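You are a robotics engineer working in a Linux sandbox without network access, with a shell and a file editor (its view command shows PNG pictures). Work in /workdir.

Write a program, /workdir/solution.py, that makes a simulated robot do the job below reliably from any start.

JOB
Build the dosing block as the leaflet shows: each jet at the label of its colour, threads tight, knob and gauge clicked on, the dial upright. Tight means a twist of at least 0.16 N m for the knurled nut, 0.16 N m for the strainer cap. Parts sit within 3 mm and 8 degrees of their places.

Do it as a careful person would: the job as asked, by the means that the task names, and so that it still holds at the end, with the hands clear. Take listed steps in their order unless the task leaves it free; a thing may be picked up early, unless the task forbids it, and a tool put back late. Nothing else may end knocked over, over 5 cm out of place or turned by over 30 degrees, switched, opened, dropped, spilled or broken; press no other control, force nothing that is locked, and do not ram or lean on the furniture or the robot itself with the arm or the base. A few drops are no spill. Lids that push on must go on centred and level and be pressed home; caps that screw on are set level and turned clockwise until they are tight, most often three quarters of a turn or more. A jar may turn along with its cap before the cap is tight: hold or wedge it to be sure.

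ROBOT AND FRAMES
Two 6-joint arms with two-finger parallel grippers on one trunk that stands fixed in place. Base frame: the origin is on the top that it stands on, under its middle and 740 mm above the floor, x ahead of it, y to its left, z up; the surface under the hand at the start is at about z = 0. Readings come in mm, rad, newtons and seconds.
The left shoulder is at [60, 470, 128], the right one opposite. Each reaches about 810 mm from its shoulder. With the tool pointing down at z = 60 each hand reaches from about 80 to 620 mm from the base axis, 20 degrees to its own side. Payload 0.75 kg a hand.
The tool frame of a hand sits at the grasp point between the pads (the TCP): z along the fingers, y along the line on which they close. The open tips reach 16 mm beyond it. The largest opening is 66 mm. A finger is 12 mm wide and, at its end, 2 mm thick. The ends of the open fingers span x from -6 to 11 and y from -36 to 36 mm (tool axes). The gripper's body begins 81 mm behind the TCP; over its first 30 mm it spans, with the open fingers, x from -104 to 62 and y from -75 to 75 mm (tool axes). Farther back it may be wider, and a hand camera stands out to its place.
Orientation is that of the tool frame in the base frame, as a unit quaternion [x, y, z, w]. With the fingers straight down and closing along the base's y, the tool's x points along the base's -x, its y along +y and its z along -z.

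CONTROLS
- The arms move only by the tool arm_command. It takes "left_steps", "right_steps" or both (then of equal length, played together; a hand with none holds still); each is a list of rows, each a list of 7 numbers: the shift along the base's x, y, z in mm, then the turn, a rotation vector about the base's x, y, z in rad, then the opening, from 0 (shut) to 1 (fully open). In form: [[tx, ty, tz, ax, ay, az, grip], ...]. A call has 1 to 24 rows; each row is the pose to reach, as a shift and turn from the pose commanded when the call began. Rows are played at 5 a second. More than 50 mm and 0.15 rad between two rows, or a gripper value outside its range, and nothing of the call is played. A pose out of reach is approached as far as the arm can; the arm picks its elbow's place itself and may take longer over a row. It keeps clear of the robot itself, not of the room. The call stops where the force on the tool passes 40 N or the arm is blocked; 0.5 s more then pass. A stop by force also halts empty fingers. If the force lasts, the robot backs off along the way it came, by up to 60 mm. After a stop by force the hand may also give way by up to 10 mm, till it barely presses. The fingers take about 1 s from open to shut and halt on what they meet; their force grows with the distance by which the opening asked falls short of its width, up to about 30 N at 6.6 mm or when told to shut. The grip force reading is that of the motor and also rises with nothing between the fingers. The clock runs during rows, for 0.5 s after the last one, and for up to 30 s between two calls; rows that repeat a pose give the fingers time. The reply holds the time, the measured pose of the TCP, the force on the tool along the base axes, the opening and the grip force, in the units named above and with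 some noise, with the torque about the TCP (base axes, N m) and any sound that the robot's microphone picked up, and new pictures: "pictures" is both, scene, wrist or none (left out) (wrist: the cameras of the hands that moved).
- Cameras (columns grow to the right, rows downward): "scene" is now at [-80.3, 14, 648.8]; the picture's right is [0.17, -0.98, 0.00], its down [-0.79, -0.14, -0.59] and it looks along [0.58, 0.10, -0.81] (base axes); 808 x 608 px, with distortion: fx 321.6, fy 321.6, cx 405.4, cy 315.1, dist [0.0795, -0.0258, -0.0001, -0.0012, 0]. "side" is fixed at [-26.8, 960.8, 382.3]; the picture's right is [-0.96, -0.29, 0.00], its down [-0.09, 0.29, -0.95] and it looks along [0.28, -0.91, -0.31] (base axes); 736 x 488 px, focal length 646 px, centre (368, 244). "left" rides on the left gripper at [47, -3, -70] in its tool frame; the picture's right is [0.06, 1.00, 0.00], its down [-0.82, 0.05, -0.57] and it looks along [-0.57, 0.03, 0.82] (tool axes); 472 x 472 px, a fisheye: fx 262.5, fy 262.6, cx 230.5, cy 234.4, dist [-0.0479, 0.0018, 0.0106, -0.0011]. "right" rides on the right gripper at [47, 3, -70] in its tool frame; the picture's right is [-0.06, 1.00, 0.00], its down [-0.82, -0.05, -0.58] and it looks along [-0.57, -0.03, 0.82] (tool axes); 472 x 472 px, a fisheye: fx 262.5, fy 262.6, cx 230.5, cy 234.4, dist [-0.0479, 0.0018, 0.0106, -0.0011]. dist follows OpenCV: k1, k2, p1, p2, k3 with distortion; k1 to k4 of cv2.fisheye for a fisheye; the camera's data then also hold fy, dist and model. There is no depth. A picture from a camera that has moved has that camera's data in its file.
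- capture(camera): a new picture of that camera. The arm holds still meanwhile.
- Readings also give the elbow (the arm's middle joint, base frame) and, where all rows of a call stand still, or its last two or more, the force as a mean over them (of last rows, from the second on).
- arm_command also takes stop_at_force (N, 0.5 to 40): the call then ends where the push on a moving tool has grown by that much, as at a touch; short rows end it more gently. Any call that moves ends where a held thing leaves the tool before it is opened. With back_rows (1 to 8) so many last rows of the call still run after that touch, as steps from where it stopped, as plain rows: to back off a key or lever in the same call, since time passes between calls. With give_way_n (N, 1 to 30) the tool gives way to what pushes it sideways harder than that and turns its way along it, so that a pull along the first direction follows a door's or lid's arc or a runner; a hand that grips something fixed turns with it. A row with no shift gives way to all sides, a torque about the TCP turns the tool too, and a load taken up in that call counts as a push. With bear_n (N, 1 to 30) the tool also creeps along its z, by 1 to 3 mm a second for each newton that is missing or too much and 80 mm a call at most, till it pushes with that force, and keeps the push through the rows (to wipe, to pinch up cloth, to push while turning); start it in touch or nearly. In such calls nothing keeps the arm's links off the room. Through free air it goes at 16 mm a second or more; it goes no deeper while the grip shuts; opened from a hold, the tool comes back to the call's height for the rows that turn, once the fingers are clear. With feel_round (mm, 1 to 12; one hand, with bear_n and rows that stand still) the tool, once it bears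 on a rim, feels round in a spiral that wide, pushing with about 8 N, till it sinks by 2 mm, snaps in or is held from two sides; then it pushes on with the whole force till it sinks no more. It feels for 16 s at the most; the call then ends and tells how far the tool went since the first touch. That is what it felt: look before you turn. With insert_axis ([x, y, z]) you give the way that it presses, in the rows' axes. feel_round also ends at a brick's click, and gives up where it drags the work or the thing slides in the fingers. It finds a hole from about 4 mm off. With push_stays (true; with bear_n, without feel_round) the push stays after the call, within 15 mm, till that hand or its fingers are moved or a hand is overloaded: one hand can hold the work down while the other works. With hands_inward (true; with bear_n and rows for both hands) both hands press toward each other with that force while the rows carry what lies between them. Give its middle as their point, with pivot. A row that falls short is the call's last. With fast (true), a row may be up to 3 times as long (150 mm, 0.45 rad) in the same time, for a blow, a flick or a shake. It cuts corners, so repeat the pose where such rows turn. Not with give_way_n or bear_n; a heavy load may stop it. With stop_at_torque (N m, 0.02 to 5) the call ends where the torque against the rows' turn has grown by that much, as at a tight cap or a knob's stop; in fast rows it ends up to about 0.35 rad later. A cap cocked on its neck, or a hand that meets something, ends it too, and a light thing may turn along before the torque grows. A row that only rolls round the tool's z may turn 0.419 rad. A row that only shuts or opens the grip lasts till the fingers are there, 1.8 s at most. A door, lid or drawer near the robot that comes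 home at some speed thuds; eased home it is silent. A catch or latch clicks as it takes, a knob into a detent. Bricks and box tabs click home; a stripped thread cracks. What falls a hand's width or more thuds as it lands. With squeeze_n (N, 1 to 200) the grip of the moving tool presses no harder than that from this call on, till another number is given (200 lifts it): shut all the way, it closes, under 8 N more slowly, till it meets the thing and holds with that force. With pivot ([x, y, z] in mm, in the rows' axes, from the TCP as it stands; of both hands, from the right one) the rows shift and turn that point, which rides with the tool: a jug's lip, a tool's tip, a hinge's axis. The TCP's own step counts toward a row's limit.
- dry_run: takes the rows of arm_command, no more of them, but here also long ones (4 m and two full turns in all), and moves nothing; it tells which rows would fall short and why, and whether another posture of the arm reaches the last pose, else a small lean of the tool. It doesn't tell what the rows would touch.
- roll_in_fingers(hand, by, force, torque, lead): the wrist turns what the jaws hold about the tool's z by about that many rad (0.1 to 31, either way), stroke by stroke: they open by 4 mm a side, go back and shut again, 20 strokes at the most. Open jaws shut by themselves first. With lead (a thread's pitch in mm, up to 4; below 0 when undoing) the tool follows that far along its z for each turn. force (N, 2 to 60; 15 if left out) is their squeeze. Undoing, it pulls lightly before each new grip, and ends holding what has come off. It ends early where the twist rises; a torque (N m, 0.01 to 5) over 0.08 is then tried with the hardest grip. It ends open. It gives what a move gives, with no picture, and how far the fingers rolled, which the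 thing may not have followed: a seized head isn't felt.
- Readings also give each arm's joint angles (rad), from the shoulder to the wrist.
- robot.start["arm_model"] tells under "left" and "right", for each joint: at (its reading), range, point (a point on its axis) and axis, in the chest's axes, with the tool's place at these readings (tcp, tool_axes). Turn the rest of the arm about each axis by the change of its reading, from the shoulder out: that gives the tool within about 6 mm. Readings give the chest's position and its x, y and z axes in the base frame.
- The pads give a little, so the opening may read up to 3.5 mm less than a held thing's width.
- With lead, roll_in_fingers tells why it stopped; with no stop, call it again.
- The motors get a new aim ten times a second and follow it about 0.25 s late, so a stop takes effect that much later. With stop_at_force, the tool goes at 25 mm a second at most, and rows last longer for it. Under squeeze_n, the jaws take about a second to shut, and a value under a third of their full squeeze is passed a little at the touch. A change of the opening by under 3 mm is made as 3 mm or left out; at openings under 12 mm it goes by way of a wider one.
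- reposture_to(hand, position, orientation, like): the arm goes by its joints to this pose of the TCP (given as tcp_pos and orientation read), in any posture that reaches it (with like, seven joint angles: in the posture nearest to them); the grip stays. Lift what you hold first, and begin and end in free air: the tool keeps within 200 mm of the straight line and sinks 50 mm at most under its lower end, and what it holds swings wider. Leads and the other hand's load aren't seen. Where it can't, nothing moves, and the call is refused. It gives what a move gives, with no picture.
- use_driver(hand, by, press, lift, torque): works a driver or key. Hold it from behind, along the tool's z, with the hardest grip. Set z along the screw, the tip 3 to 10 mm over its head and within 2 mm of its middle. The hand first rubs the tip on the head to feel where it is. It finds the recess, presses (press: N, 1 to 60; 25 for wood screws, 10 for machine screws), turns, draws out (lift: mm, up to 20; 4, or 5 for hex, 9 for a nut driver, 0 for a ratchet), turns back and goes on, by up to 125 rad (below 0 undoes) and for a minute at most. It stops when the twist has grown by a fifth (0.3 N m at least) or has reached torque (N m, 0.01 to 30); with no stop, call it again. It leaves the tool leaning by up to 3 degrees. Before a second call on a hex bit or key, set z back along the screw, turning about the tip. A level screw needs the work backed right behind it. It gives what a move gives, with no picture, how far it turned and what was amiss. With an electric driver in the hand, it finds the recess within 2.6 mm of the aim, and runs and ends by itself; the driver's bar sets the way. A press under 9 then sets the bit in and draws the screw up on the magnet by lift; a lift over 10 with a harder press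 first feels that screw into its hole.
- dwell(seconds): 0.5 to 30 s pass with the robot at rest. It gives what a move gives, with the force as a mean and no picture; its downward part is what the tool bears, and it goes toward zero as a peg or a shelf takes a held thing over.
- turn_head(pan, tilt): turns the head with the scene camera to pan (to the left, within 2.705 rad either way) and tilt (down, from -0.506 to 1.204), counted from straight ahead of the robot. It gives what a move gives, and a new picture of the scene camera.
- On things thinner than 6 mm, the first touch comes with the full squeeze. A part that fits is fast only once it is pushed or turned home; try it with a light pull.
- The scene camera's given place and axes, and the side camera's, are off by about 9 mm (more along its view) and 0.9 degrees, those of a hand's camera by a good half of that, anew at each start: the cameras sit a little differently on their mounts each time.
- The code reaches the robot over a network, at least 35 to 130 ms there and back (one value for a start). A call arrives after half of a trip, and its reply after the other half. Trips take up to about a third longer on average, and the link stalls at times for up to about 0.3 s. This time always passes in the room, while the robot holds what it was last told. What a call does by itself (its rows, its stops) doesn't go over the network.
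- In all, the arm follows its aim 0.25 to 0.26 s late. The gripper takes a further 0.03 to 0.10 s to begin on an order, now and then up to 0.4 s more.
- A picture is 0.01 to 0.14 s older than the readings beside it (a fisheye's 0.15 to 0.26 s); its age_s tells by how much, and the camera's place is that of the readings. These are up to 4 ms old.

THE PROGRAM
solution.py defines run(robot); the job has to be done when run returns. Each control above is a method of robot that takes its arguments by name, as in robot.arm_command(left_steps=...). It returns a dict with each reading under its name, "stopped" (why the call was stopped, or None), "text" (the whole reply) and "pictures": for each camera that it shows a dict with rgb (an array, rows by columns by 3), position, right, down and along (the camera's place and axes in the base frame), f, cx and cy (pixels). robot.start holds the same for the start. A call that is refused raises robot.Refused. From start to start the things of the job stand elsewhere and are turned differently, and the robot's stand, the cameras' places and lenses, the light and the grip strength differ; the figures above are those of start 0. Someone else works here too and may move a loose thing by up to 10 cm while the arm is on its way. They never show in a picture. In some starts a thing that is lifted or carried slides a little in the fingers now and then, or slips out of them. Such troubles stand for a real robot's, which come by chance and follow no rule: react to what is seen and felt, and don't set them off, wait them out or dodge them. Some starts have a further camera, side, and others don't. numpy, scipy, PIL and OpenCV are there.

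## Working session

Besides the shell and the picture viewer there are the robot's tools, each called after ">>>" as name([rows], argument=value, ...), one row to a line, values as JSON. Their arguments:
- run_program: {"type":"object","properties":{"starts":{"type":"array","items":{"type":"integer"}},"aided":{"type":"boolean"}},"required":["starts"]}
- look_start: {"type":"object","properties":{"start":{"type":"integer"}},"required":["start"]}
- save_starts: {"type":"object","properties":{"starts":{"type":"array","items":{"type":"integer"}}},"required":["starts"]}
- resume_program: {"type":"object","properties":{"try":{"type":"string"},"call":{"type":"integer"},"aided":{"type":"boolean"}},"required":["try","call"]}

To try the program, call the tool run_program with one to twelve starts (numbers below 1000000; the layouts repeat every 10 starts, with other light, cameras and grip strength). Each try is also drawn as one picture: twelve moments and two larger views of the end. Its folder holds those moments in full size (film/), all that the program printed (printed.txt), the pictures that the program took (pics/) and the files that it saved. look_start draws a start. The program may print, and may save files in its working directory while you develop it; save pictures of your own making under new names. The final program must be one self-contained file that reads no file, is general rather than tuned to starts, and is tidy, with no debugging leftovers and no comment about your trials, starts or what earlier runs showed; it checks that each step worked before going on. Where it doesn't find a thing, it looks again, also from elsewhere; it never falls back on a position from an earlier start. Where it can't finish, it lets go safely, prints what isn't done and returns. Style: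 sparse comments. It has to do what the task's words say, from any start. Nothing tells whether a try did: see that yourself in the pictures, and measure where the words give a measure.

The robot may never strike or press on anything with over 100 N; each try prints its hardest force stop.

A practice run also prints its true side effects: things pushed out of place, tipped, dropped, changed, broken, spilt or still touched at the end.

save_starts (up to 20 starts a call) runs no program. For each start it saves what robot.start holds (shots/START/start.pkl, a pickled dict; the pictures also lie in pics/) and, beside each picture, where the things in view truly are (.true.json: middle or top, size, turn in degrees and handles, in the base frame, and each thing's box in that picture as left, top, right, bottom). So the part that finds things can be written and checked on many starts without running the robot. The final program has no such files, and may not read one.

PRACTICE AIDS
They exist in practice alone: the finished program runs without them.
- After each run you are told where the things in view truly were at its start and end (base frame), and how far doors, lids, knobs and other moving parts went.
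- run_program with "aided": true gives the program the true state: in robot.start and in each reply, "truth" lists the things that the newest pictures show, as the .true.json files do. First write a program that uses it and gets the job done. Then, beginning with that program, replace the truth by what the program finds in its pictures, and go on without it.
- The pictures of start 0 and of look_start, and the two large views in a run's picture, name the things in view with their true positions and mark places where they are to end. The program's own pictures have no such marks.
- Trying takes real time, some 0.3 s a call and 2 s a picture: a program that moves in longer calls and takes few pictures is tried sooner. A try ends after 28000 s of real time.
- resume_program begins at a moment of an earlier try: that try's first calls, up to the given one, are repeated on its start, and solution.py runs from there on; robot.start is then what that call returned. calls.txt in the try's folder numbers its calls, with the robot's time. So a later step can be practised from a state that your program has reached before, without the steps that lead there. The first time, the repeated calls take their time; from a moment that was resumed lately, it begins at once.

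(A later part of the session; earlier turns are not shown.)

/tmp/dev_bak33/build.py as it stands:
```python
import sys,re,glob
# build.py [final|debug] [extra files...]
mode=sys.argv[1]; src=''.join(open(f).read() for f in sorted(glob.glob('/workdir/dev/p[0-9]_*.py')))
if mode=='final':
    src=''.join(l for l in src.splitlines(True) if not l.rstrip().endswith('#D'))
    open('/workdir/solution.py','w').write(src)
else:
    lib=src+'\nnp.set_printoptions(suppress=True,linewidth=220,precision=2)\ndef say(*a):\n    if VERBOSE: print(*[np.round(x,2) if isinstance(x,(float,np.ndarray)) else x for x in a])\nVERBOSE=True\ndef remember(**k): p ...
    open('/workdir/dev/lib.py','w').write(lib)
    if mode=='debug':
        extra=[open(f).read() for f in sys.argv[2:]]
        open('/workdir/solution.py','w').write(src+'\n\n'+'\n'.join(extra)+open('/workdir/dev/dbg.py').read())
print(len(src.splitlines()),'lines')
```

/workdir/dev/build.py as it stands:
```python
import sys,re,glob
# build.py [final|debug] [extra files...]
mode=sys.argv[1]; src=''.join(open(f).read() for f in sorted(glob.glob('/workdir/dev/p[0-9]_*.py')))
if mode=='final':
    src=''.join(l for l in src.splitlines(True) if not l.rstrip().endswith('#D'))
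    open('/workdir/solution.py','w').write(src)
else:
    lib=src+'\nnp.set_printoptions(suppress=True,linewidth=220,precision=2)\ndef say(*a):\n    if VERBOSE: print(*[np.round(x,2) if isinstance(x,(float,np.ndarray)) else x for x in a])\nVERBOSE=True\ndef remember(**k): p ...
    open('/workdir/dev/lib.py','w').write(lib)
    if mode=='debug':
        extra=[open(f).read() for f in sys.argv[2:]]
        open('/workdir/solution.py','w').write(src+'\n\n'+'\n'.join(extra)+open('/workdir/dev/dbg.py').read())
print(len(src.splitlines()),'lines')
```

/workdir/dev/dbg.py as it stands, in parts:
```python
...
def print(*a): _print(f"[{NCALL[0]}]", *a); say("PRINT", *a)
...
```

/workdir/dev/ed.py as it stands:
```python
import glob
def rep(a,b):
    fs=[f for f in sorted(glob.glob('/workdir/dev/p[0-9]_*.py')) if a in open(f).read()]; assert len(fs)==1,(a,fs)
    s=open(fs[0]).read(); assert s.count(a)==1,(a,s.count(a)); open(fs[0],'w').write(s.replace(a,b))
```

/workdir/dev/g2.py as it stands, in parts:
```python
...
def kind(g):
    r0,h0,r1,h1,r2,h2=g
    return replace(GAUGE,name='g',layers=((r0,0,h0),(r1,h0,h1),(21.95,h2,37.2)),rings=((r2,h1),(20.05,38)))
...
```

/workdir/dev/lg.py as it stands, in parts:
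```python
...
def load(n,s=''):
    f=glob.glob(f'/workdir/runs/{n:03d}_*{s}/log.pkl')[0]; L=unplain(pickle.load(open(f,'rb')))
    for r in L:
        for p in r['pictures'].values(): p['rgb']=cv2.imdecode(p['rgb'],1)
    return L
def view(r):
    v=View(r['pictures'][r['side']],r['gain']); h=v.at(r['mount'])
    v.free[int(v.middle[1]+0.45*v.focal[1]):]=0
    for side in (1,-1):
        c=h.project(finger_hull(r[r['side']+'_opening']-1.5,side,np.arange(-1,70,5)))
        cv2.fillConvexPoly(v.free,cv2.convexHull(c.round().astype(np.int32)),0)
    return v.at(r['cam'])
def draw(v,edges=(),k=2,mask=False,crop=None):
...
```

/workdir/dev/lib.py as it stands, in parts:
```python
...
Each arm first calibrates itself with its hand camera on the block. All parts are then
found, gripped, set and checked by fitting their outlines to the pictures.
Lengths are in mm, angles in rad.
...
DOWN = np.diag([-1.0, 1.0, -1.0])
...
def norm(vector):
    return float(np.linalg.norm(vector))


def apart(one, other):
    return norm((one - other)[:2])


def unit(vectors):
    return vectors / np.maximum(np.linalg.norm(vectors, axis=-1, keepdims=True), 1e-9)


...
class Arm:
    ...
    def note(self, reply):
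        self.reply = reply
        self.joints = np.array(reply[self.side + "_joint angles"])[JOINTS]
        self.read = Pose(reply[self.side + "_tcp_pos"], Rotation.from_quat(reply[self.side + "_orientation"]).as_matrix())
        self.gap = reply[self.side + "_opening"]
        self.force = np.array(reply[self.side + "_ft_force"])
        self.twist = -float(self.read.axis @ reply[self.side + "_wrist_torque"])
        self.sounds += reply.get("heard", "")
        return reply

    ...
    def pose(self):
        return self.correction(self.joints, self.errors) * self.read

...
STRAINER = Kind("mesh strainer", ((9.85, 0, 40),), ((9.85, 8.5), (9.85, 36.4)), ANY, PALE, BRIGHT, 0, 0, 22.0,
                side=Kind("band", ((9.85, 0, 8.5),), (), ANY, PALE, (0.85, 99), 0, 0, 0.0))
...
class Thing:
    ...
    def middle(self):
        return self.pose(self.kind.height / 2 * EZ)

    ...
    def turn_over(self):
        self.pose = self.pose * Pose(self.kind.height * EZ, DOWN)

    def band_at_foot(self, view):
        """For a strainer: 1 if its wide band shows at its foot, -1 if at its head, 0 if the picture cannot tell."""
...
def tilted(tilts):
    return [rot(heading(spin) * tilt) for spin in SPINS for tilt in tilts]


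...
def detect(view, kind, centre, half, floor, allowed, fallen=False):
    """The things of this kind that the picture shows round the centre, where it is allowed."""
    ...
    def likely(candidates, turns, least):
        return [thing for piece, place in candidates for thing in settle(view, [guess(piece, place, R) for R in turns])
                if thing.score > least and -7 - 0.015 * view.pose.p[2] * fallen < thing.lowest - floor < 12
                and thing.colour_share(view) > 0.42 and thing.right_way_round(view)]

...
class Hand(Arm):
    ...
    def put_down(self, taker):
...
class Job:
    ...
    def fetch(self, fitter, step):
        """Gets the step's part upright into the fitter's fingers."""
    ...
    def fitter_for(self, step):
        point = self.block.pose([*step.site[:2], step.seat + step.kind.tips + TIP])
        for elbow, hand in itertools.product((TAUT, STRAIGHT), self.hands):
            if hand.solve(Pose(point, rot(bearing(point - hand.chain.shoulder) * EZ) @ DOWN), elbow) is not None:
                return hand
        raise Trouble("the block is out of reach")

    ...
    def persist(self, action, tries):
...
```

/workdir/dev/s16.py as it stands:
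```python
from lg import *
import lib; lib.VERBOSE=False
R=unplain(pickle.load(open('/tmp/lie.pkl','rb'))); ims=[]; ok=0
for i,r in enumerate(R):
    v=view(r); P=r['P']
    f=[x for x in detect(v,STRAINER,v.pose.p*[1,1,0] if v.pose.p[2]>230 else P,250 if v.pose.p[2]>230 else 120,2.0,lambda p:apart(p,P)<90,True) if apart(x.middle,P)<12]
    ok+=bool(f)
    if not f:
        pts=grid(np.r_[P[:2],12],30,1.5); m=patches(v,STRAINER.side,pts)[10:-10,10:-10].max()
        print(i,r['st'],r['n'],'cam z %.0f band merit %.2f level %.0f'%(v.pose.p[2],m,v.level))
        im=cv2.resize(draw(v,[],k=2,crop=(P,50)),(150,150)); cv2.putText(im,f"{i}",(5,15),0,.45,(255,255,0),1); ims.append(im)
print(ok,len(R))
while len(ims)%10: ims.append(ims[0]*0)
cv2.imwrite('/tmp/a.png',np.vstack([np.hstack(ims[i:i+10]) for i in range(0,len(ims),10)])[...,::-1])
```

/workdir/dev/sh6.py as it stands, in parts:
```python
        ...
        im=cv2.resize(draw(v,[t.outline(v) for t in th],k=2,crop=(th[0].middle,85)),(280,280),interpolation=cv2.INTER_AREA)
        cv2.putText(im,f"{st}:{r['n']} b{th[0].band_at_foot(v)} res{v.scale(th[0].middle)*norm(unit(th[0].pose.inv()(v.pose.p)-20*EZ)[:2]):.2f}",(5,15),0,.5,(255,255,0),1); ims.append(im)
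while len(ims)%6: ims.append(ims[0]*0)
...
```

```bash
cd /workdir/dev; export OMP_NUM_THREADS=1 OPENBLAS_NUM_THREADS=1; python - <<'E'
from ed import rep
rep('''        The strainer's ends look alike, so it counts as standing on its head only where its bands show that."""''',
    '''        A strainer tells by its bands. From above its ends look alike, so a standing one counts as upright."""''')
rep('''            return self.band_at_foot(view) >= (self.pose.tilt > 2.9)
''', '''            return self.pose.tilt < 0.2 or self.pose.tilt < 2.9 and self.band_at_foot(view) > 0
''')
rep('''norm(unit(eye)[:2]) < 0.85:''', '''norm(unit(eye)[:2]) < 0.6:''')
rep('''            if seen.kind is STRAINER and seen.pose.axis @ thing.pose.axis < -0.95 and not seen.band_at_foot(view):
''', '''            if seen.kind is STRAINER and thing.pose.tilt - seen.pose.tilt > 2.7:
''')
rep('''        found += likely(candidates, [DOWN], least + 0.05) + likely(candidates, tilted(kind.leans), least + 0.05)
''', '''        found += likely(candidates, [DOWN], least + 0.05)
        found += likely(candidates, tilted(kind.leans), 0.5 if kind is STRAINER else least + 0.05)
''')
E
python build.py lib; timeout 500 python s16.py; cat > s18.py <<'E'
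from lg import *
import lib, os; lib.VERBOSE=False
# false lying strainers in the search views of a try
for st,P in ((170,[126,147,10]),):
    L=load(38,f'start{st}'); n=0
    for r in L:
        if 397<=r['n']<=478 and 'cam' in r:
            v=view(r); n+=1
            ok=lambda p:p[0]>0 and abs(p[1])<620 and apart(p,v.pose.p)<1.5*v.pose.p[2] and apart(p,np.array([315,106,0]))>110
            f=detect(v,STRAINER,v.pose.p*[1,1,0],250,2.0,ok,True)
            if f: 
                best={}
                for t in sorted(f,key=lambda t:t.merit): best[tuple((t.middle[:2]/40).round())]=t
                print(r['n'],[(t.middle.round().astype(int).tolist(),round(t.score,2),round(t.pose.tilt,1)) for t in best.values()])
    print(n)
E
timeout 500 python s18.py
```

```text
1905 lines
9 170 455 cam z 265 band merit 0.42 level 149
26 176 551 cam z 85 band merit 0.69 level 152
43 034_start68 867 cam z 156 band merit 0.40 level 138
72 038_start176 458 cam z 270 band merit 0.55 level 145
72 76
399 [([116, 147, 10], 0.74, 1.6)]
402 [([117, 146, 9], 0.73, 1.5)]
404 [([116, 146, 9], 0.58, 1.6)]
407 [([116, 147, 8], 0.57, 1.6)]
412 [([115, 148, 9], 0.75, 1.6)]
420 [([124, -193, 10], 0.59, 1.6), ([247, -220, 11], 0.53, 1.5), ([182, 121, 21], 0.62, 0.0)]
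429 [([116, 149, 11], 0.69, 1.6)]
435 [([115, 146, 8], 0.56, 1.6)]
443 [([397, 214, 12], 0.52, 1.6)]
449 [([573, 11, 13], 0.65, 1.5)]
453 [([187, 94, 12], 0.52, 1.6), ([187, 149, 11], 0.55, 1.5), ([177, 137, 11], 0.65, 1.5), ([114, 148, 8], 0.76, 1.5)]
455 [([187, 148, 12], 0.55, 1.6)]
461 [([122, -167, 11], 0.53, 1.5), ([127, -184, 12], 0.53, 1.6)]
471 [([575, 77, 12], 0.56, 1.6)]
475 [([130, -183, 12], 0.55, 1.5), ([246, -219, 10], 0.54, 1.7), ([127, -174, 20], 0.58, 0.0)]
477 [([249, -224, 10], 0.51, 1.5), ([137, -181, 11], 0.51, 1.6), ([135, -167, 10], 0.58, 1.5)]
29
```

```bash
cd /workdir/dev; export OMP_NUM_THREADS=1 OPENBLAS_NUM_THREADS=1; python - <<'E'
from ed import rep
rep('''        found += likely(candidates, [DOWN], least + 0.05)
        found += likely(candidates, tilted(kind.leans), 0.5 if kind is STRAINER else least + 0.05)
''', '''        meshed = kind is STRAINER and view.pose.p[2] < 200  # from close by, the mesh's lines spoil the outline
        found += likely(candidates, [DOWN], least + 0.05)
        found += likely(candidates, tilted(kind.leans), least + (-0.08 if meshed else 0.05))
''')
E
python build.py lib; timeout 500 python s16.py | tail -1; cat > xf.py <<'E'
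SAVE=False
LOUD=1
def work(self):
    self.persist(self.prepare, 4)
    step=[s for s in self.steps if s.kind is STRAINER][0]
    self.steps=[step]
    hand=self.fitter_for(step)
    self.fetch(hand, step); hand.put_down(hand)
    band = Thing.band_at_foot
    try:
        # believe the opposite, so that it really gets inverted
        Thing.band_at_foot=lambda s,v:-band(s,v)
        t=[t for t in self.bench.loose if t.kind is STRAINER][0]; t.turn_over()
        self.persist(lambda a:self.fetch(hand, step),4); hand.put_down(hand)
    except Trouble: print('COULD NOT INVERT')
    Thing.band_at_foot = band
    self.bench.hints.append((STRAINER,hand.pose.p))
    print('NOW')
    try: self.persist(self.fit_next, 6)
    except Trouble: print('FAILED')
    self.persist(self.withdraw, 4)
Job.work=work
E
python build.py debug xf.py
```

```text
1906 lines
67 76
1906 lines
```

>>> run_program(starts=[170,171,172,174,176,177], aided=true)

```text
start 170: the program ran to its end; ended at 617 s after 416 calls; force stops 0; side effects: none; picture: runs/039_start170/film.png
truly, at the start (base frame, mm): dosing block middle [315.0, 106.0, 30.0], turned -166.0 degrees; check valve middle [405.0, 417.0, 17.0], turned -90.0 degrees; green jet middle [330.0, 293.0, 13.0], turned -90.0 degrees; hose tail middle [223.0, 487.0, 22.0], turned 121.0 degrees; check valve middle [405.0, 355.0, 17.0], turned -90.0 degrees; blue jet middle [292.0, 442.0, 13.0], turned 66.0 degrees; hose tail middle [161.0, 328.0, 22.0], turned 124.0 degrees; check valve middle [405.0, 293.0, 17.0], turned -90.0 degrees; red jet middle [318.0, 372.0, 13.0], turned 178.0 degrees; hose tail middle [170.0, 262.0, 22.0], turned 39.0 degrees; mesh strainer middle [330.0, -115.0, 24.0], turned -90.0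 degrees; knurled nut middle [405.0, -107.0, 23.0], turned -90.0 degrees; knurled nut middle [405.0, -175.0, 23.0], turned -90.0 degrees; knurled nut middle [405.0, -243.0, 23.0], turned -90.0 degrees; strainer cap middle [337.0, -205.0, 26.0], turned -4.0 degrees; flow knob middle [227.0, -142.0, 15.0], turned 34.0 degrees
truly, at the end (base frame, mm): dosing block middle [315.0, 106.0, 30.0], turned -166.0 degrees; check valve middle [405.0, 417.0, 17.0], turned -90.0 degrees; green jet middle [330.0, 293.0, 13.0], turned -90.0 degrees; hose tail middle [223.0, 487.0, 22.0], turned 121.0 degrees; check valve middle [405.0, 355.0, 17.0], turned -90.0 degrees; blue jet middle [292.0, 442.0, 13.0], turned 66.0 degrees; hose tail middle [161.0, 328.0, 22.0], turned 124.0 degrees; check valve middle [405.0, 293.0, 17.0], turned -90.0 degrees; red jet middle [318.0, 372.0, 13.0], turned 178.0 degrees; hose tail middle [170.0, 262.0, 22.0], turned 39.0 degrees; mesh strainer middle [380.0, 158.0, 58.0], turned 122.0 degrees; knurled nut middle [405.0, -107.0, 23.0], turned -90.0 degrees; knurled nut middle [405.0, -175.0, 23.0], turned -90.0 degrees; knurled nut middle [405.0, -243.0, 23.0], turned -90.0 degrees; strainer cap middle [337.0, -205.0, 26.0], turned -4.0 degrees; flow knob middle [227.0, -142.0, 15.0], turned 34.0 degrees
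[254] NOW
[295] attempt 1: the mesh strainer has shifted in the fingers
[416] calls 416 real 591 cpu 146 sim 616.9

start 171: the program ran to its end; ended at 596 s after 411 calls; force stops 0; side effects: none; picture: runs/039_start171/film.png
truly, at the start (base frame, mm): dosing block middle [376.0, 101.0, 30.0], turned -95.0 degrees; check valve middle [405.0, 417.0, 17.0], turned -90.0 degrees; green jet middle [330.0, 293.0, 13.0], turned -90.0 degrees; hose tail middle [237.0, 403.0, 26.0], turned -178.0 degrees; check valve middle [405.0, 355.0, 17.0], turned -90.0 degrees; blue jet middle [305.0, 441.0, 13.0], turned -155.0 degrees; hose tail middle [283.0, 337.0, 26.0], turned 102.0 degrees; check valve middle [405.0, 293.0, 17.0], turned -90.0 degrees; red jet middle [282.0, 381.0, 13.0], turned 159.0 degrees; hose tail middle [225.0, 318.0, 26.0], turned 86.0 degrees; mesh strainer middle [330.0, -115.0, 24.0], turned -90.0 degrees; knurled nut middle [405.0, -107.0, 23.0], turned -90.0 degrees; knurled nut middle [405.0, -175.0, 23.0], turned -90.0 degrees; knurled nut middle [405.0, -243.0, 23.0], turned -90.0 degrees; strainer cap middle [339.0, -180.0, 26.0], turned -19.0 degrees; flow knob middle [185.0, -113.0, 11.0], turned 101.0 degrees
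truly, at the end (base frame, mm): dosing block middle [376.0, 101.0, 30.0], turned -95.0 degrees; check valve middle [405.0, 417.0, 17.0], turned -90.0 degrees; green jet middle [330.0, 293.0, 13.0], turned -90.0 degrees; hose tail middle [237.0, 403.0, 26.0], turned -178.0 degrees; check valve middle [405.0, 355.0, 17.0], turned -90.0 degrees; blue jet middle [305.0, 441.0, 13.0], turned -155.0 degrees; hose tail middle [283.0, 337.0, 26.0], turned 102.0 degrees; check valve middle [405.0, 293.0, 17.0], turned -90.0 degrees; red jet middle [282.0, 381.0, 13.0], turned 159.0 degrees; hose tail middle [225.0, 318.0, 26.0], turned 86.0 degrees; mesh strainer middle [347.0, 178.0, 58.0], turned 148.0 degrees; knurled nut middle [405.0, -107.0, 23.0], turned -90.0 degrees; knurled nut middle [405.0, -175.0, 23.0], turned -90.0 degrees; knurled nut middle [405.0, -243.0, 23.0], turned -90.0 degrees; strainer cap middle [339.0, -180.0, 26.0], turned -19.0 degrees; flow knob middle [185.0, -113.0, 11.0], turned 101.0 degrees
[240] NOW
[284] attempt 1: the mesh strainer has shifted in the fingers
[411] calls 411 real 559 cpu 147 sim 595.7

start 172: the program ran to its end; ended at 779 s after 554 calls; force stops 0; side effects: none; picture: runs/039_start172/film.png
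truly, at the start (base frame, mm): dosing block middle [307.0, 100.0, 30.0], turned -163.0 degrees; check valve middle [405.0, 417.0, 17.0], turned -90.0 degrees; green jet middle [330.0, 293.0, 13.0], turned -90.0 degrees; hose tail middle [300.0, 398.0, 26.0], turned -173.0 degrees; check valve middle [405.0, 355.0, 17.0], turned -90.0 degrees; blue jet middle [276.0, 487.0, 9.0], turned -107.0 degrees; hose tail middle [182.0, 244.0, 22.0], turned -142.0 degrees; check valve middle [405.0, 293.0, 17.0], turned -90.0 degrees; red jet middle [330.0, 355.0, 13.0], turned -90.0 degrees; hose tail middle [167.0, 348.0, 22.0], turned 13.0 degrees; mesh strainer middle [330.0, -115.0, 24.0], turned -90.0 degrees; knurled nut middle [405.0, -107.0, 23.0], turned -90.0 degrees; knurled nut middle [405.0, -175.0, 23.0], turned -90.0 degrees; knurled nut middle [405.0, -243.0, 23.0], turned -90.0 degrees; strainer cap middle [322.0, -202.0, 26.0], turned -104.0 degrees; flow knob middle [259.0, -155.0, 15.0], turned 25.0 degrees
truly, at the end (base frame, mm): dosing block middle [307.0, 100.0, 30.0], turned -163.0 degrees; check valve middle [405.0, 417.0, 17.0], turned -90.0 degrees; green jet middle [330.0, 293.0, 13.0], turned -90.0 degrees; hose tail middle [300.0, 398.0, 26.0], turned -173.0 degrees; check valve middle [405.0, 355.0, 17.0], turned -90.0 degrees; blue jet middle [276.0, 487.0, 9.0], turned -107.0 degrees; hose tail middle [182.0, 244.0, 22.0], turned -142.0 degrees; check valve middle [405.0, 293.0, 17.0], turned -90.0 degrees; red jet middle [330.0, 355.0, 13.0], turned -90.0 degrees; hose tail middle [167.0, 348.0, 22.0], turned 13.0 degrees; mesh strainer middle [368.0, 156.0, 58.0], turned -139.0 degrees; knurled nut middle [405.0, -107.0, 23.0],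 turned -90.0 degrees; knurled nut middle [405.0, -175.0, 23.0], turned -90.0 degrees; knurled nut middle [405.0, -243.0, 23.0], turned -90.0 degrees; strainer cap middle [322.0, -202.0, 26.0], turned -104.0 degrees; flow knob middle [259.0, -155.0, 15.0], turned 25.0 degrees
[393] NOW
[433] attempt 1: the mesh strainer has shifted in the fingers
[554] calls 554 real 646 cpu 165 sim 778.9

start 174: the program ran to its end; ended at 692 s after 452 calls; force stops 0; side effects: none; picture: runs/039_start174/film.png
truly, at the start (base frame, mm): dosing block middle [281.0, 112.0, 30.0], turned -3.0 degrees; check valve middle [405.0, 417.0, 17.0], turned -90.0 degrees; green jet middle [330.0, 293.0, 13.0], turned -90.0 degrees; hose tail middle [240.0, 398.0, 26.0], turned -37.0 degrees; check valve middle [405.0, 355.0, 17.0], turned -90.0 degrees; blue jet middle [316.0, 421.0, 13.0], turned -38.0 degrees; hose tail middle [171.0, 253.0, 22.0], turned 124.0 degrees; check valve middle [405.0, 293.0, 17.0], turned -90.0 degrees; red jet middle [299.0, 330.0, 13.0], turned -50.0 degrees; hose tail middle [180.0, 347.0, 22.0], turned 78.0 degrees; mesh strainer middle [330.0, -115.0, 24.0], turned -90.0 degrees; knurled nut middle [405.0, -107.0, 23.0], turned -90.0 degrees; knurled nut middle [405.0, -175.0, 23.0], turned -90.0 degrees; knurled nut middle [405.0, -243.0, 23.0], turned -90.0 degrees; strainer cap middle [345.0, -226.0, 26.0], turned -172.0 degrees; flow knob middle [233.0, -164.0, 15.0], turned -93.0 degrees
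truly, at the end (base frame, mm): dosing block middle [281.0, 112.0, 30.0], turned -3.0 degrees; check valve middle [405.0, 417.0, 17.0], turned -90.0 degrees; green jet middle [330.0, 293.0, 13.0], turned -90.0 degrees; hose tail middle [240.0, 398.0, 26.0], turned -37.0 degrees; check valve middle [405.0, 355.0, 17.0], turned -90.0 degrees; blue jet middle [316.0, 421.0, 13.0], turned -38.0 degrees; hose tail middle [171.0, 253.0, 22.0], turned 124.0 degrees; check valve middle [405.0, 293.0, 17.0], turned -90.0 degrees; red jet middle [299.0, 330.0, 13.0], turned -50.0 degrees; hose tail middle [180.0, 347.0, 22.0], turned 78.0 degrees; mesh strainer middle [205.0, 80.0, 58.0], turned -174.0 degrees; knurled nut middle [405.0, -107.0, 23.0], turned -90.0 degrees; knurled nut middle [405.0, -175.0, 23.0], turned -90.0 degrees; knurled nut middle [405.0, -243.0, 23.0], turned -90.0 degrees; strainer cap middle [345.0, -226.0, 26.0], turned -172.0 degrees; flow knob middle [233.0, -164.0, 15.0], turned -93.0 degrees
[285] NOW
[323] attempt 1: the mesh strainer has shifted in the fingers
[452] calls 452 real 590 cpu 143 sim 692.3

start 176: the program ran to its end; ended at 761 s after 528 calls; force stops 0; side effects: none; picture: runs/039_start176/film.png
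truly, at the start (base frame, mm): dosing block middle [273.0, 91.0, 30.0], turned 177.0 degrees; check valve middle [405.0, 417.0, 17.0], turned -90.0 degrees; green jet middle [330.0, 293.0, 13.0], turned -90.0 degrees; hose tail middle [271.0, 383.0, 26.0], turned -166.0 degrees; check valve middle [405.0, 355.0, 17.0], turned -90.0 degrees; blue jet middle [277.0, 481.0, 9.0], turned 145.0 degrees; hose tail middle [180.0, 309.0, 22.0], turned -112.0 degrees; check valve middle [405.0, 293.0, 17.0], turned -90.0 degrees; red jet middle [310.0, 356.0, 13.0], turned 167.0 degrees; hose tail middle [232.0, 292.0, 26.0], turned -143.0 degrees; mesh strainer middle [330.0, -115.0, 24.0], turned -90.0 degrees; knurled nut middle [405.0, -107.0, 23.0], turned -90.0 degrees; knurled nut middle [405.0, -175.0, 23.0], turned -90.0 degrees; knurled nut middle [405.0, -243.0, 23.0], turned -90.0 degrees; strainer cap middle [330.0, -225.0, 26.0], turned -90.0 degrees; flow knob middle [163.0, -161.0, 11.0], turned 164.0 degrees
truly, at the end (base frame, mm): dosing block middle [273.0, 91.0, 30.0], turned 177.0 degrees; check valve middle [405.0, 417.0, 17.0], turned -90.0 degrees; green jet middle [330.0, 293.0, 13.0], turned -90.0 degrees; hose tail middle [271.0, 383.0, 26.0], turned -166.0 degrees; check valve middle [405.0, 355.0, 17.0], turned -90.0 degrees; blue jet middle [277.0, 481.0, 9.0], turned 145.0 degrees; hose tail middle [180.0, 309.0, 22.0], turned -112.0 degrees; check valve middle [405.0, 293.0, 17.0], turned -90.0 degrees; red jet middle [310.0, 356.0, 13.0], turned 167.0 degrees; hose tail middle [232.0, 292.0, 26.0], turned -143.0 degrees; mesh strainer middle [350.0, 122.0, 58.0], turned -45.0 degrees; knurled nut middle [405.0, -107.0, 23.0], turned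 -90.0 degrees; knurled nut middle [405.0, -175.0, 23.0], turned -90.0 degrees; knurled nut middle [405.0, -243.0, 23.0], turned -90.0 degrees; strainer cap middle [330.0, -225.0, 26.0], turned -90.0 degrees; flow knob middle [163.0, -161.0, 11.0], turned 164.0 degrees
[350] NOW
[390] attempt 1: the mesh strainer has shifted in the fingers
[528] calls 528 real 640 cpu 162 sim 760.7

start 177: the program ran to its end; ended at 612 s after 394 calls; force stops 0; side effects: none; picture: runs/039_start177/film.png
truly, at the start (base frame, mm): dosing block middle [335.0, 78.0, 30.0], turned -86.0 degrees; check valve middle [405.0, 417.0, 17.0], turned -90.0 degrees; green jet middle [330.0, 293.0, 13.0], turned -90.0 degrees; hose tail middle [322.0, 489.0, 22.0], turned 171.0 degrees; check valve middle [405.0, 355.0, 17.0], turned -90.0 degrees; blue jet middle [285.0, 484.0, 9.0], turned -1.0 degrees; hose tail middle [189.0, 317.0, 22.0], turned 14.0 degrees; check valve middle [405.0, 293.0, 17.0], turned -90.0 degrees; red jet middle [304.0, 353.0, 13.0], turned 73.0 degrees; hose tail middle [255.0, 293.0, 26.0], turned -90.0 degrees; mesh strainer middle [330.0, -115.0, 24.0], turned -90.0 degrees; knurled nut middle [405.0, -107.0, 23.0], turned -90.0 degrees; knurled nut middle [405.0, -175.0, 23.0], turned -90.0 degrees; knurled nut middle [405.0, -243.0, 23.0], turned -90.0 degrees; strainer cap middle [348.0, -169.0, 26.0], turned -170.0 degrees; flow knob middle [160.0, -157.0, 11.0], turned -144.0 degrees
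truly, at the end (base frame, mm): dosing block middle [335.0, 78.0, 30.0], turned -86.0 degrees; check valve middle [405.0, 417.0, 17.0], turned -90.0 degrees; green jet middle [330.0, 293.0, 13.0], turned -90.0 degrees; hose tail middle [322.0, 489.0, 22.0], turned 171.0 degrees; check valve middle [405.0, 355.0, 17.0], turned -90.0 degrees; blue jet middle [285.0, 484.0, 9.0], turned -1.0 degrees; hose tail middle [189.0, 317.0, 22.0], turned 14.0 degrees; check valve middle [405.0, 293.0, 17.0], turned -90.0 degrees; red jet middle [304.0, 353.0, 13.0], turned 73.0 degrees; hose tail middle [255.0, 293.0, 26.0], turned -90.0 degrees; mesh strainer middle [294.0, 150.0, 58.0], turned -110.0 degrees; knurled nut middle [405.0, -107.0, 23.0], turned -90.0 degrees; knurled nut middle [405.0, -175.0, 23.0], turned -90.0 degrees; knurled nut middle [405.0, -243.0, 23.0], turned -90.0 degrees; strainer cap middle [348.0, -169.0, 26.0], turned -170.0 degrees; flow knob middle [160.0, -157.0, 11.0], turned -144.0 degrees
[242] NOW
[283] attempt 1: the mesh strainer has shifted in the fingers
[394] calls 394 real 591 cpu 147 sim 612.4
```

```bash
cd /workdir/dev; export OMP_NUM_THREADS=1 OPENBLAS_NUM_THREADS=1; python - <<'E'
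from lg import *
import lib; lib.VERBOSE=False
top,bot=[],[]
for st in (170,171,172,174,176,177):
    L=load(39,f'start{st}')
    H=[r for r in L if 'cam' in r and r.get('things') and r[r['side']+'_opening']<22 and 'block' in r]
    first=[r for r in L if 'cam' in r and r.get('things') and r[r['side']+'_opening']<22 and r['things'][0][1].tilt>2.9][0]
    for r,row in ((first,top),(H[-1],bot)):
        v=view(r); t=Thing(STRAINER,r['things'][0][1])
        im=cv2.resize(draw(v,[],k=2,crop=(t.middle,70)),(250,250)); cv2.putText(im,f"{st}:{r['n']}",(5,15),0,.5,(255,255,0),1); row.append(im)
cv2.imwrite('/tmp/a.png',np.vstack([np.hstack(top),np.hstack(bot)])[...,::-1])
E
for s in 172 176; do echo $s; grep -E "TURNED|NOW|held|seen mesh|put down|fail" ../runs/039_start$s/say.txt | sed 's/held.*axis/held axis/' | cut -c1-90 | awk -F'[][]' '$2>130 && $2<400' | tr -s ' '; done
```

```text
172
[139] put down [142.45 -69.78 0.08] [-0.07 0.32 57.3 ]
[147] seen mesh strainer [143.39 -70.95 40.59] 176.04 0.86 -180.0
[150] seen mesh strainer [143.69 -70.58 40.65] 175.5 0.82 -179.94
[167] held axis [-35.59 -0.04 44.9 ]
[191] put down [ 96.59 158.38 5.77] [ 1.03 57.29 -0.51]
[202] seen mesh strainer [ 78.55 163.76 11.42] 92.27 0.68 0.55
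[210] seen mesh strainer [ 78.37 163.58 11.19] 91.94 0.58 0.49
[223] held axis [57.28 0. 1.58]
[239] put down [110.72 165.47 10.16] [-15. 55.3 0.05]
[244] seen mesh strainer [110.87 161.15 9.85] 89.36 0.71 14.53
[244] inspect failed False
[254] seen mesh strainer [111.22 158.13 9.85] 89.21 0.55 14.11
[271] held axis [-48.53 -0.14 30.46]
[288] put down [ 155.57 -128.17 9.14] [ 0.16 57.3 -0.15]
[295] seen mesh strainer [ 152.04 -127.57 11.68] 92.65 0.68 0.19
[334] held axis [ 44.79 -0.05 -35.73]
[354] put down [146.9 -70.64 1.74] [-10.59 0.08 56.31]
[359] seen mesh strainer [147.68 -71.76 -0.43] 2.05 0.81 0.01
[371] held axis [ 3.18 0.14 -57.21]
[393] put down [142.34 -71.34 0.35] [-0.14 0.34 57.3 ]
[393] PRINT NOW
[397] seen mesh strainer [141.91 -71.44 -1.08] 2.06 0.83 -0.01
176
[145] held axis [-43.1 -0.03 -37.76]
[165] put down [143.54 -53.03 3.53] [-2.92 -9.5 56.43]
[170] seen mesh strainer [143.74 -54.51 -0.14] 2.88 0.92 -0.02
[183] held axis [ 3.38 0.05 -57.2 ]
[197] put down [142.63 -57.36 2.26] [-0.16 -0.05 57.3 ]
[205] seen mesh strainer [139.19 -54.59 40.58] 176.12 0.86 -179.99
[208] seen mesh strainer [139.11 -53.72 41.29] 178.01 0.74 -180.0
[227] held axis [-36.52 0.48 44.15]
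[245] put down [ 81.89 -199.81 10.55] [-0.03 57.29 0.76]
[254] seen mesh strainer [ 86.21 -205.96 11.85] 92.89 0.71 -4.97
[292] held axis [ 44.76 -0.5 -35.77]
[313] put down [158.13 -65.73 2.91] [-9.72 -2.52 56.41]
[318] seen mesh strainer [159.99 -66.68 1.87] 2.09 0.75 0.0
[336] held axis [ 5.36 0.19 -57.05]
[350] put down [155.57 -64.59 4.39] [-0.09 -0.06 57.3 ]
[350] PRINT NOW
[354] seen mesh strainer [155.27 -64.68 1.02] 2.1 0.73 0.0
[368] TURNED OVER IN THE HAND
[368] held axis [-0.74 -0.13 57.3 ]
[374] held axis [-1.93 0.15 57.27]
[390] put down [143.12 -55.84 41.57] [ 0. -0.28 -57.3 ]
[399] seen mesh strainer [139.78 -52.69 40.36] 177.74 0.9 -180.0
```

View /tmp/a.png

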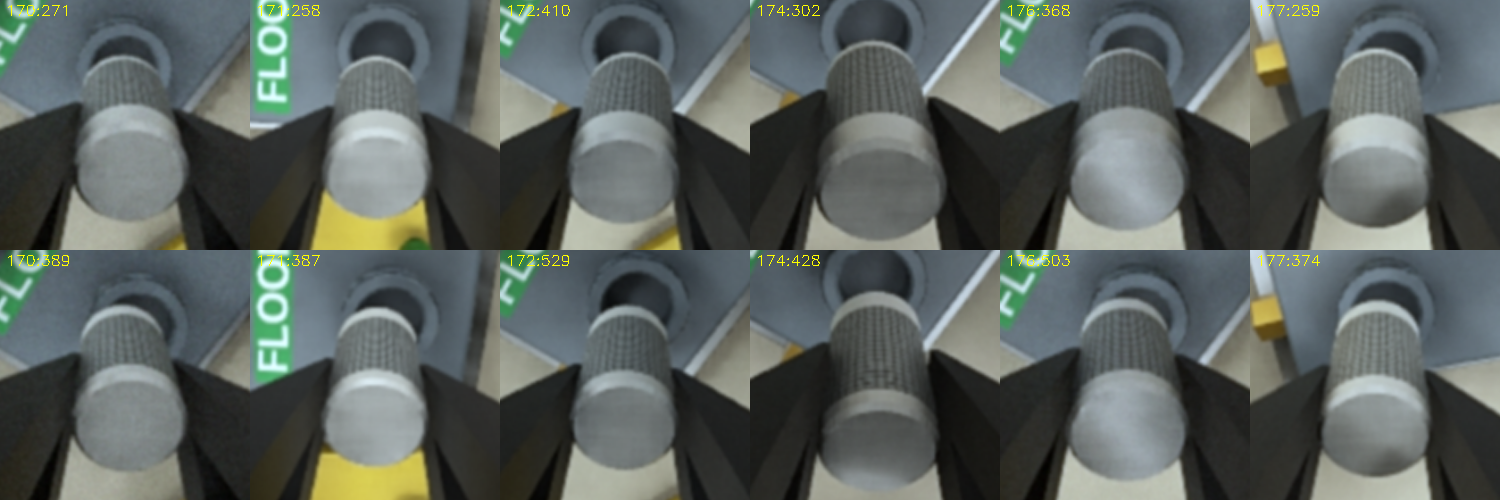

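```bash
cd /workdir/dev; export OMP_NUM_THREADS=1 OPENBLAS_NUM_THREADS=1; awk -F'[][]' '$2>55 && $2<146' ../runs/039_start176/say.txt | cut -c1-200; python - <<'E'
from lg import *
import lib; lib.VERBOSE=False
L=load(39,'start176'); ims=[]
for r in L:
    if 57<r['n']<140 and 'cam' in r:
        im=cv2.resize(r['pictures'][r['side']]['rgb'][30:330,80:380],(280,280)); cv2.putText(im,f"{r['n']}{r['side'][0]}",(5,15),0,.5,(255,255,0),1); ims.append(im)
while len(ims)%6: ims.append(ims[0]*0)
cv2.imwrite('/tmp/a.png',np.vstack([np.hstack(ims[i:i+6]) for i in range(0,len(ims),6)])[...,::-1])
E
```

```text
[57]  observed [('knurled nut', 401, -235, 23, 0.99, 0.0), ('strainer cap', 325, -218, 27, 0.96, 0.0)]
[57] loose [('hose tail', 172, 315, 2), ('hose tail', 224, 297, 3), ('green jet', 321, 299, 1), ('red jet', 301, 363, 2), ('blue jet', 267, 487, 1), ('check valve', 396, 363, 3), ('check valve', 395, 
[60]  observed [('knurled nut', 402, -169, 24, 0.85, 0.0), ('mesh strainer', 327, -109, 25, 0.73, 0.0)]
[61] seen mesh strainer [ 327.55 -108.5     6.1 ] 3.25 0.8 -0.05
[67] gripped 18.4 [ 0.26  0.38 37.55] short -0.42
[70] spot [142.5 -45.    1. ] [0. 0. 1.] -1.24
[73] held [0.65, 0.67, 0.54, 0.67, 0.58, 0.72, 0.7, 0.37, 0.57] 0.4 [-0.54 -0.34 36.97] moved [-0.8  -0.34 -0.58  0.42 -3.43  0.  ] axis [  6.97   0.42 -56.87]
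[73]  observed []
[84] put down [142.76 -44.38   9.42] [-0.13 -0.23 57.3 ]
[90]  observed [('flow knob', 163, -158, 13, 0.93, 0.0), ('mesh strainer', 140, -74, 10, 0.76, 1.6)]
[91] seen mesh strainer [142.99 -53.96   9.85] 88.81 0.73 -9.64
[95]  observed [('flow knob', 163, -158, 14, 0.91, 0.0), ('mesh strainer', 139, -74, 11, 0.81, 1.6)]
[96] seen mesh strainer [142.72 -53.8   10.66] 89.47 0.81 -9.55
[105] gripped 18.4 [22.54  0.02  7.99] short -0.16
[108] spot [122.5  -53.51  10.85] [1. 0. 0.] -0.13
[111] held [0.49, 0.35, 0.29, 0.44, 0.43, 0.46, 0.41, 0.4, 0.32] 0.39 [24.01  0.11  5.36] moved [ 1.46  0.11 -2.63 -0.    1.38  0.  ] axis [-57.29  -0.     0.93]
[111]  observed []
[125] put down [122.92 -55.15  12.95] [57.3   0.08 -0.21]
[129]  observed [('flow knob', 163, -158, 13, 0.98, 0.0), ('mesh strainer', 145, -55, 10, 0.7, 1.6)]
[130] seen mesh strainer [124.72 -55.15  10.12] 89.9 0.69 1.9
[134] leaned look 0.64 [-0.98 -0.45  0.58] 50.41
[139] gripped 18.0 [18.16 -1.06 22.36] short 0.14
[142] spot [143.44 -53.32   2.79] [-0.05 -0.18  0.98] -1.18
[145] held [0.65, 0.61, 0.6, 0.54, 0.51, 0.51, 0.6, 0.44, 0.51] 0.53 [17.9   0.2  22.42] moved [-0.26  0.2   0.06 -0.04 -1.59 -0.  ] axis [-43.1   -0.03 -37.76]
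[145]  observed []
```

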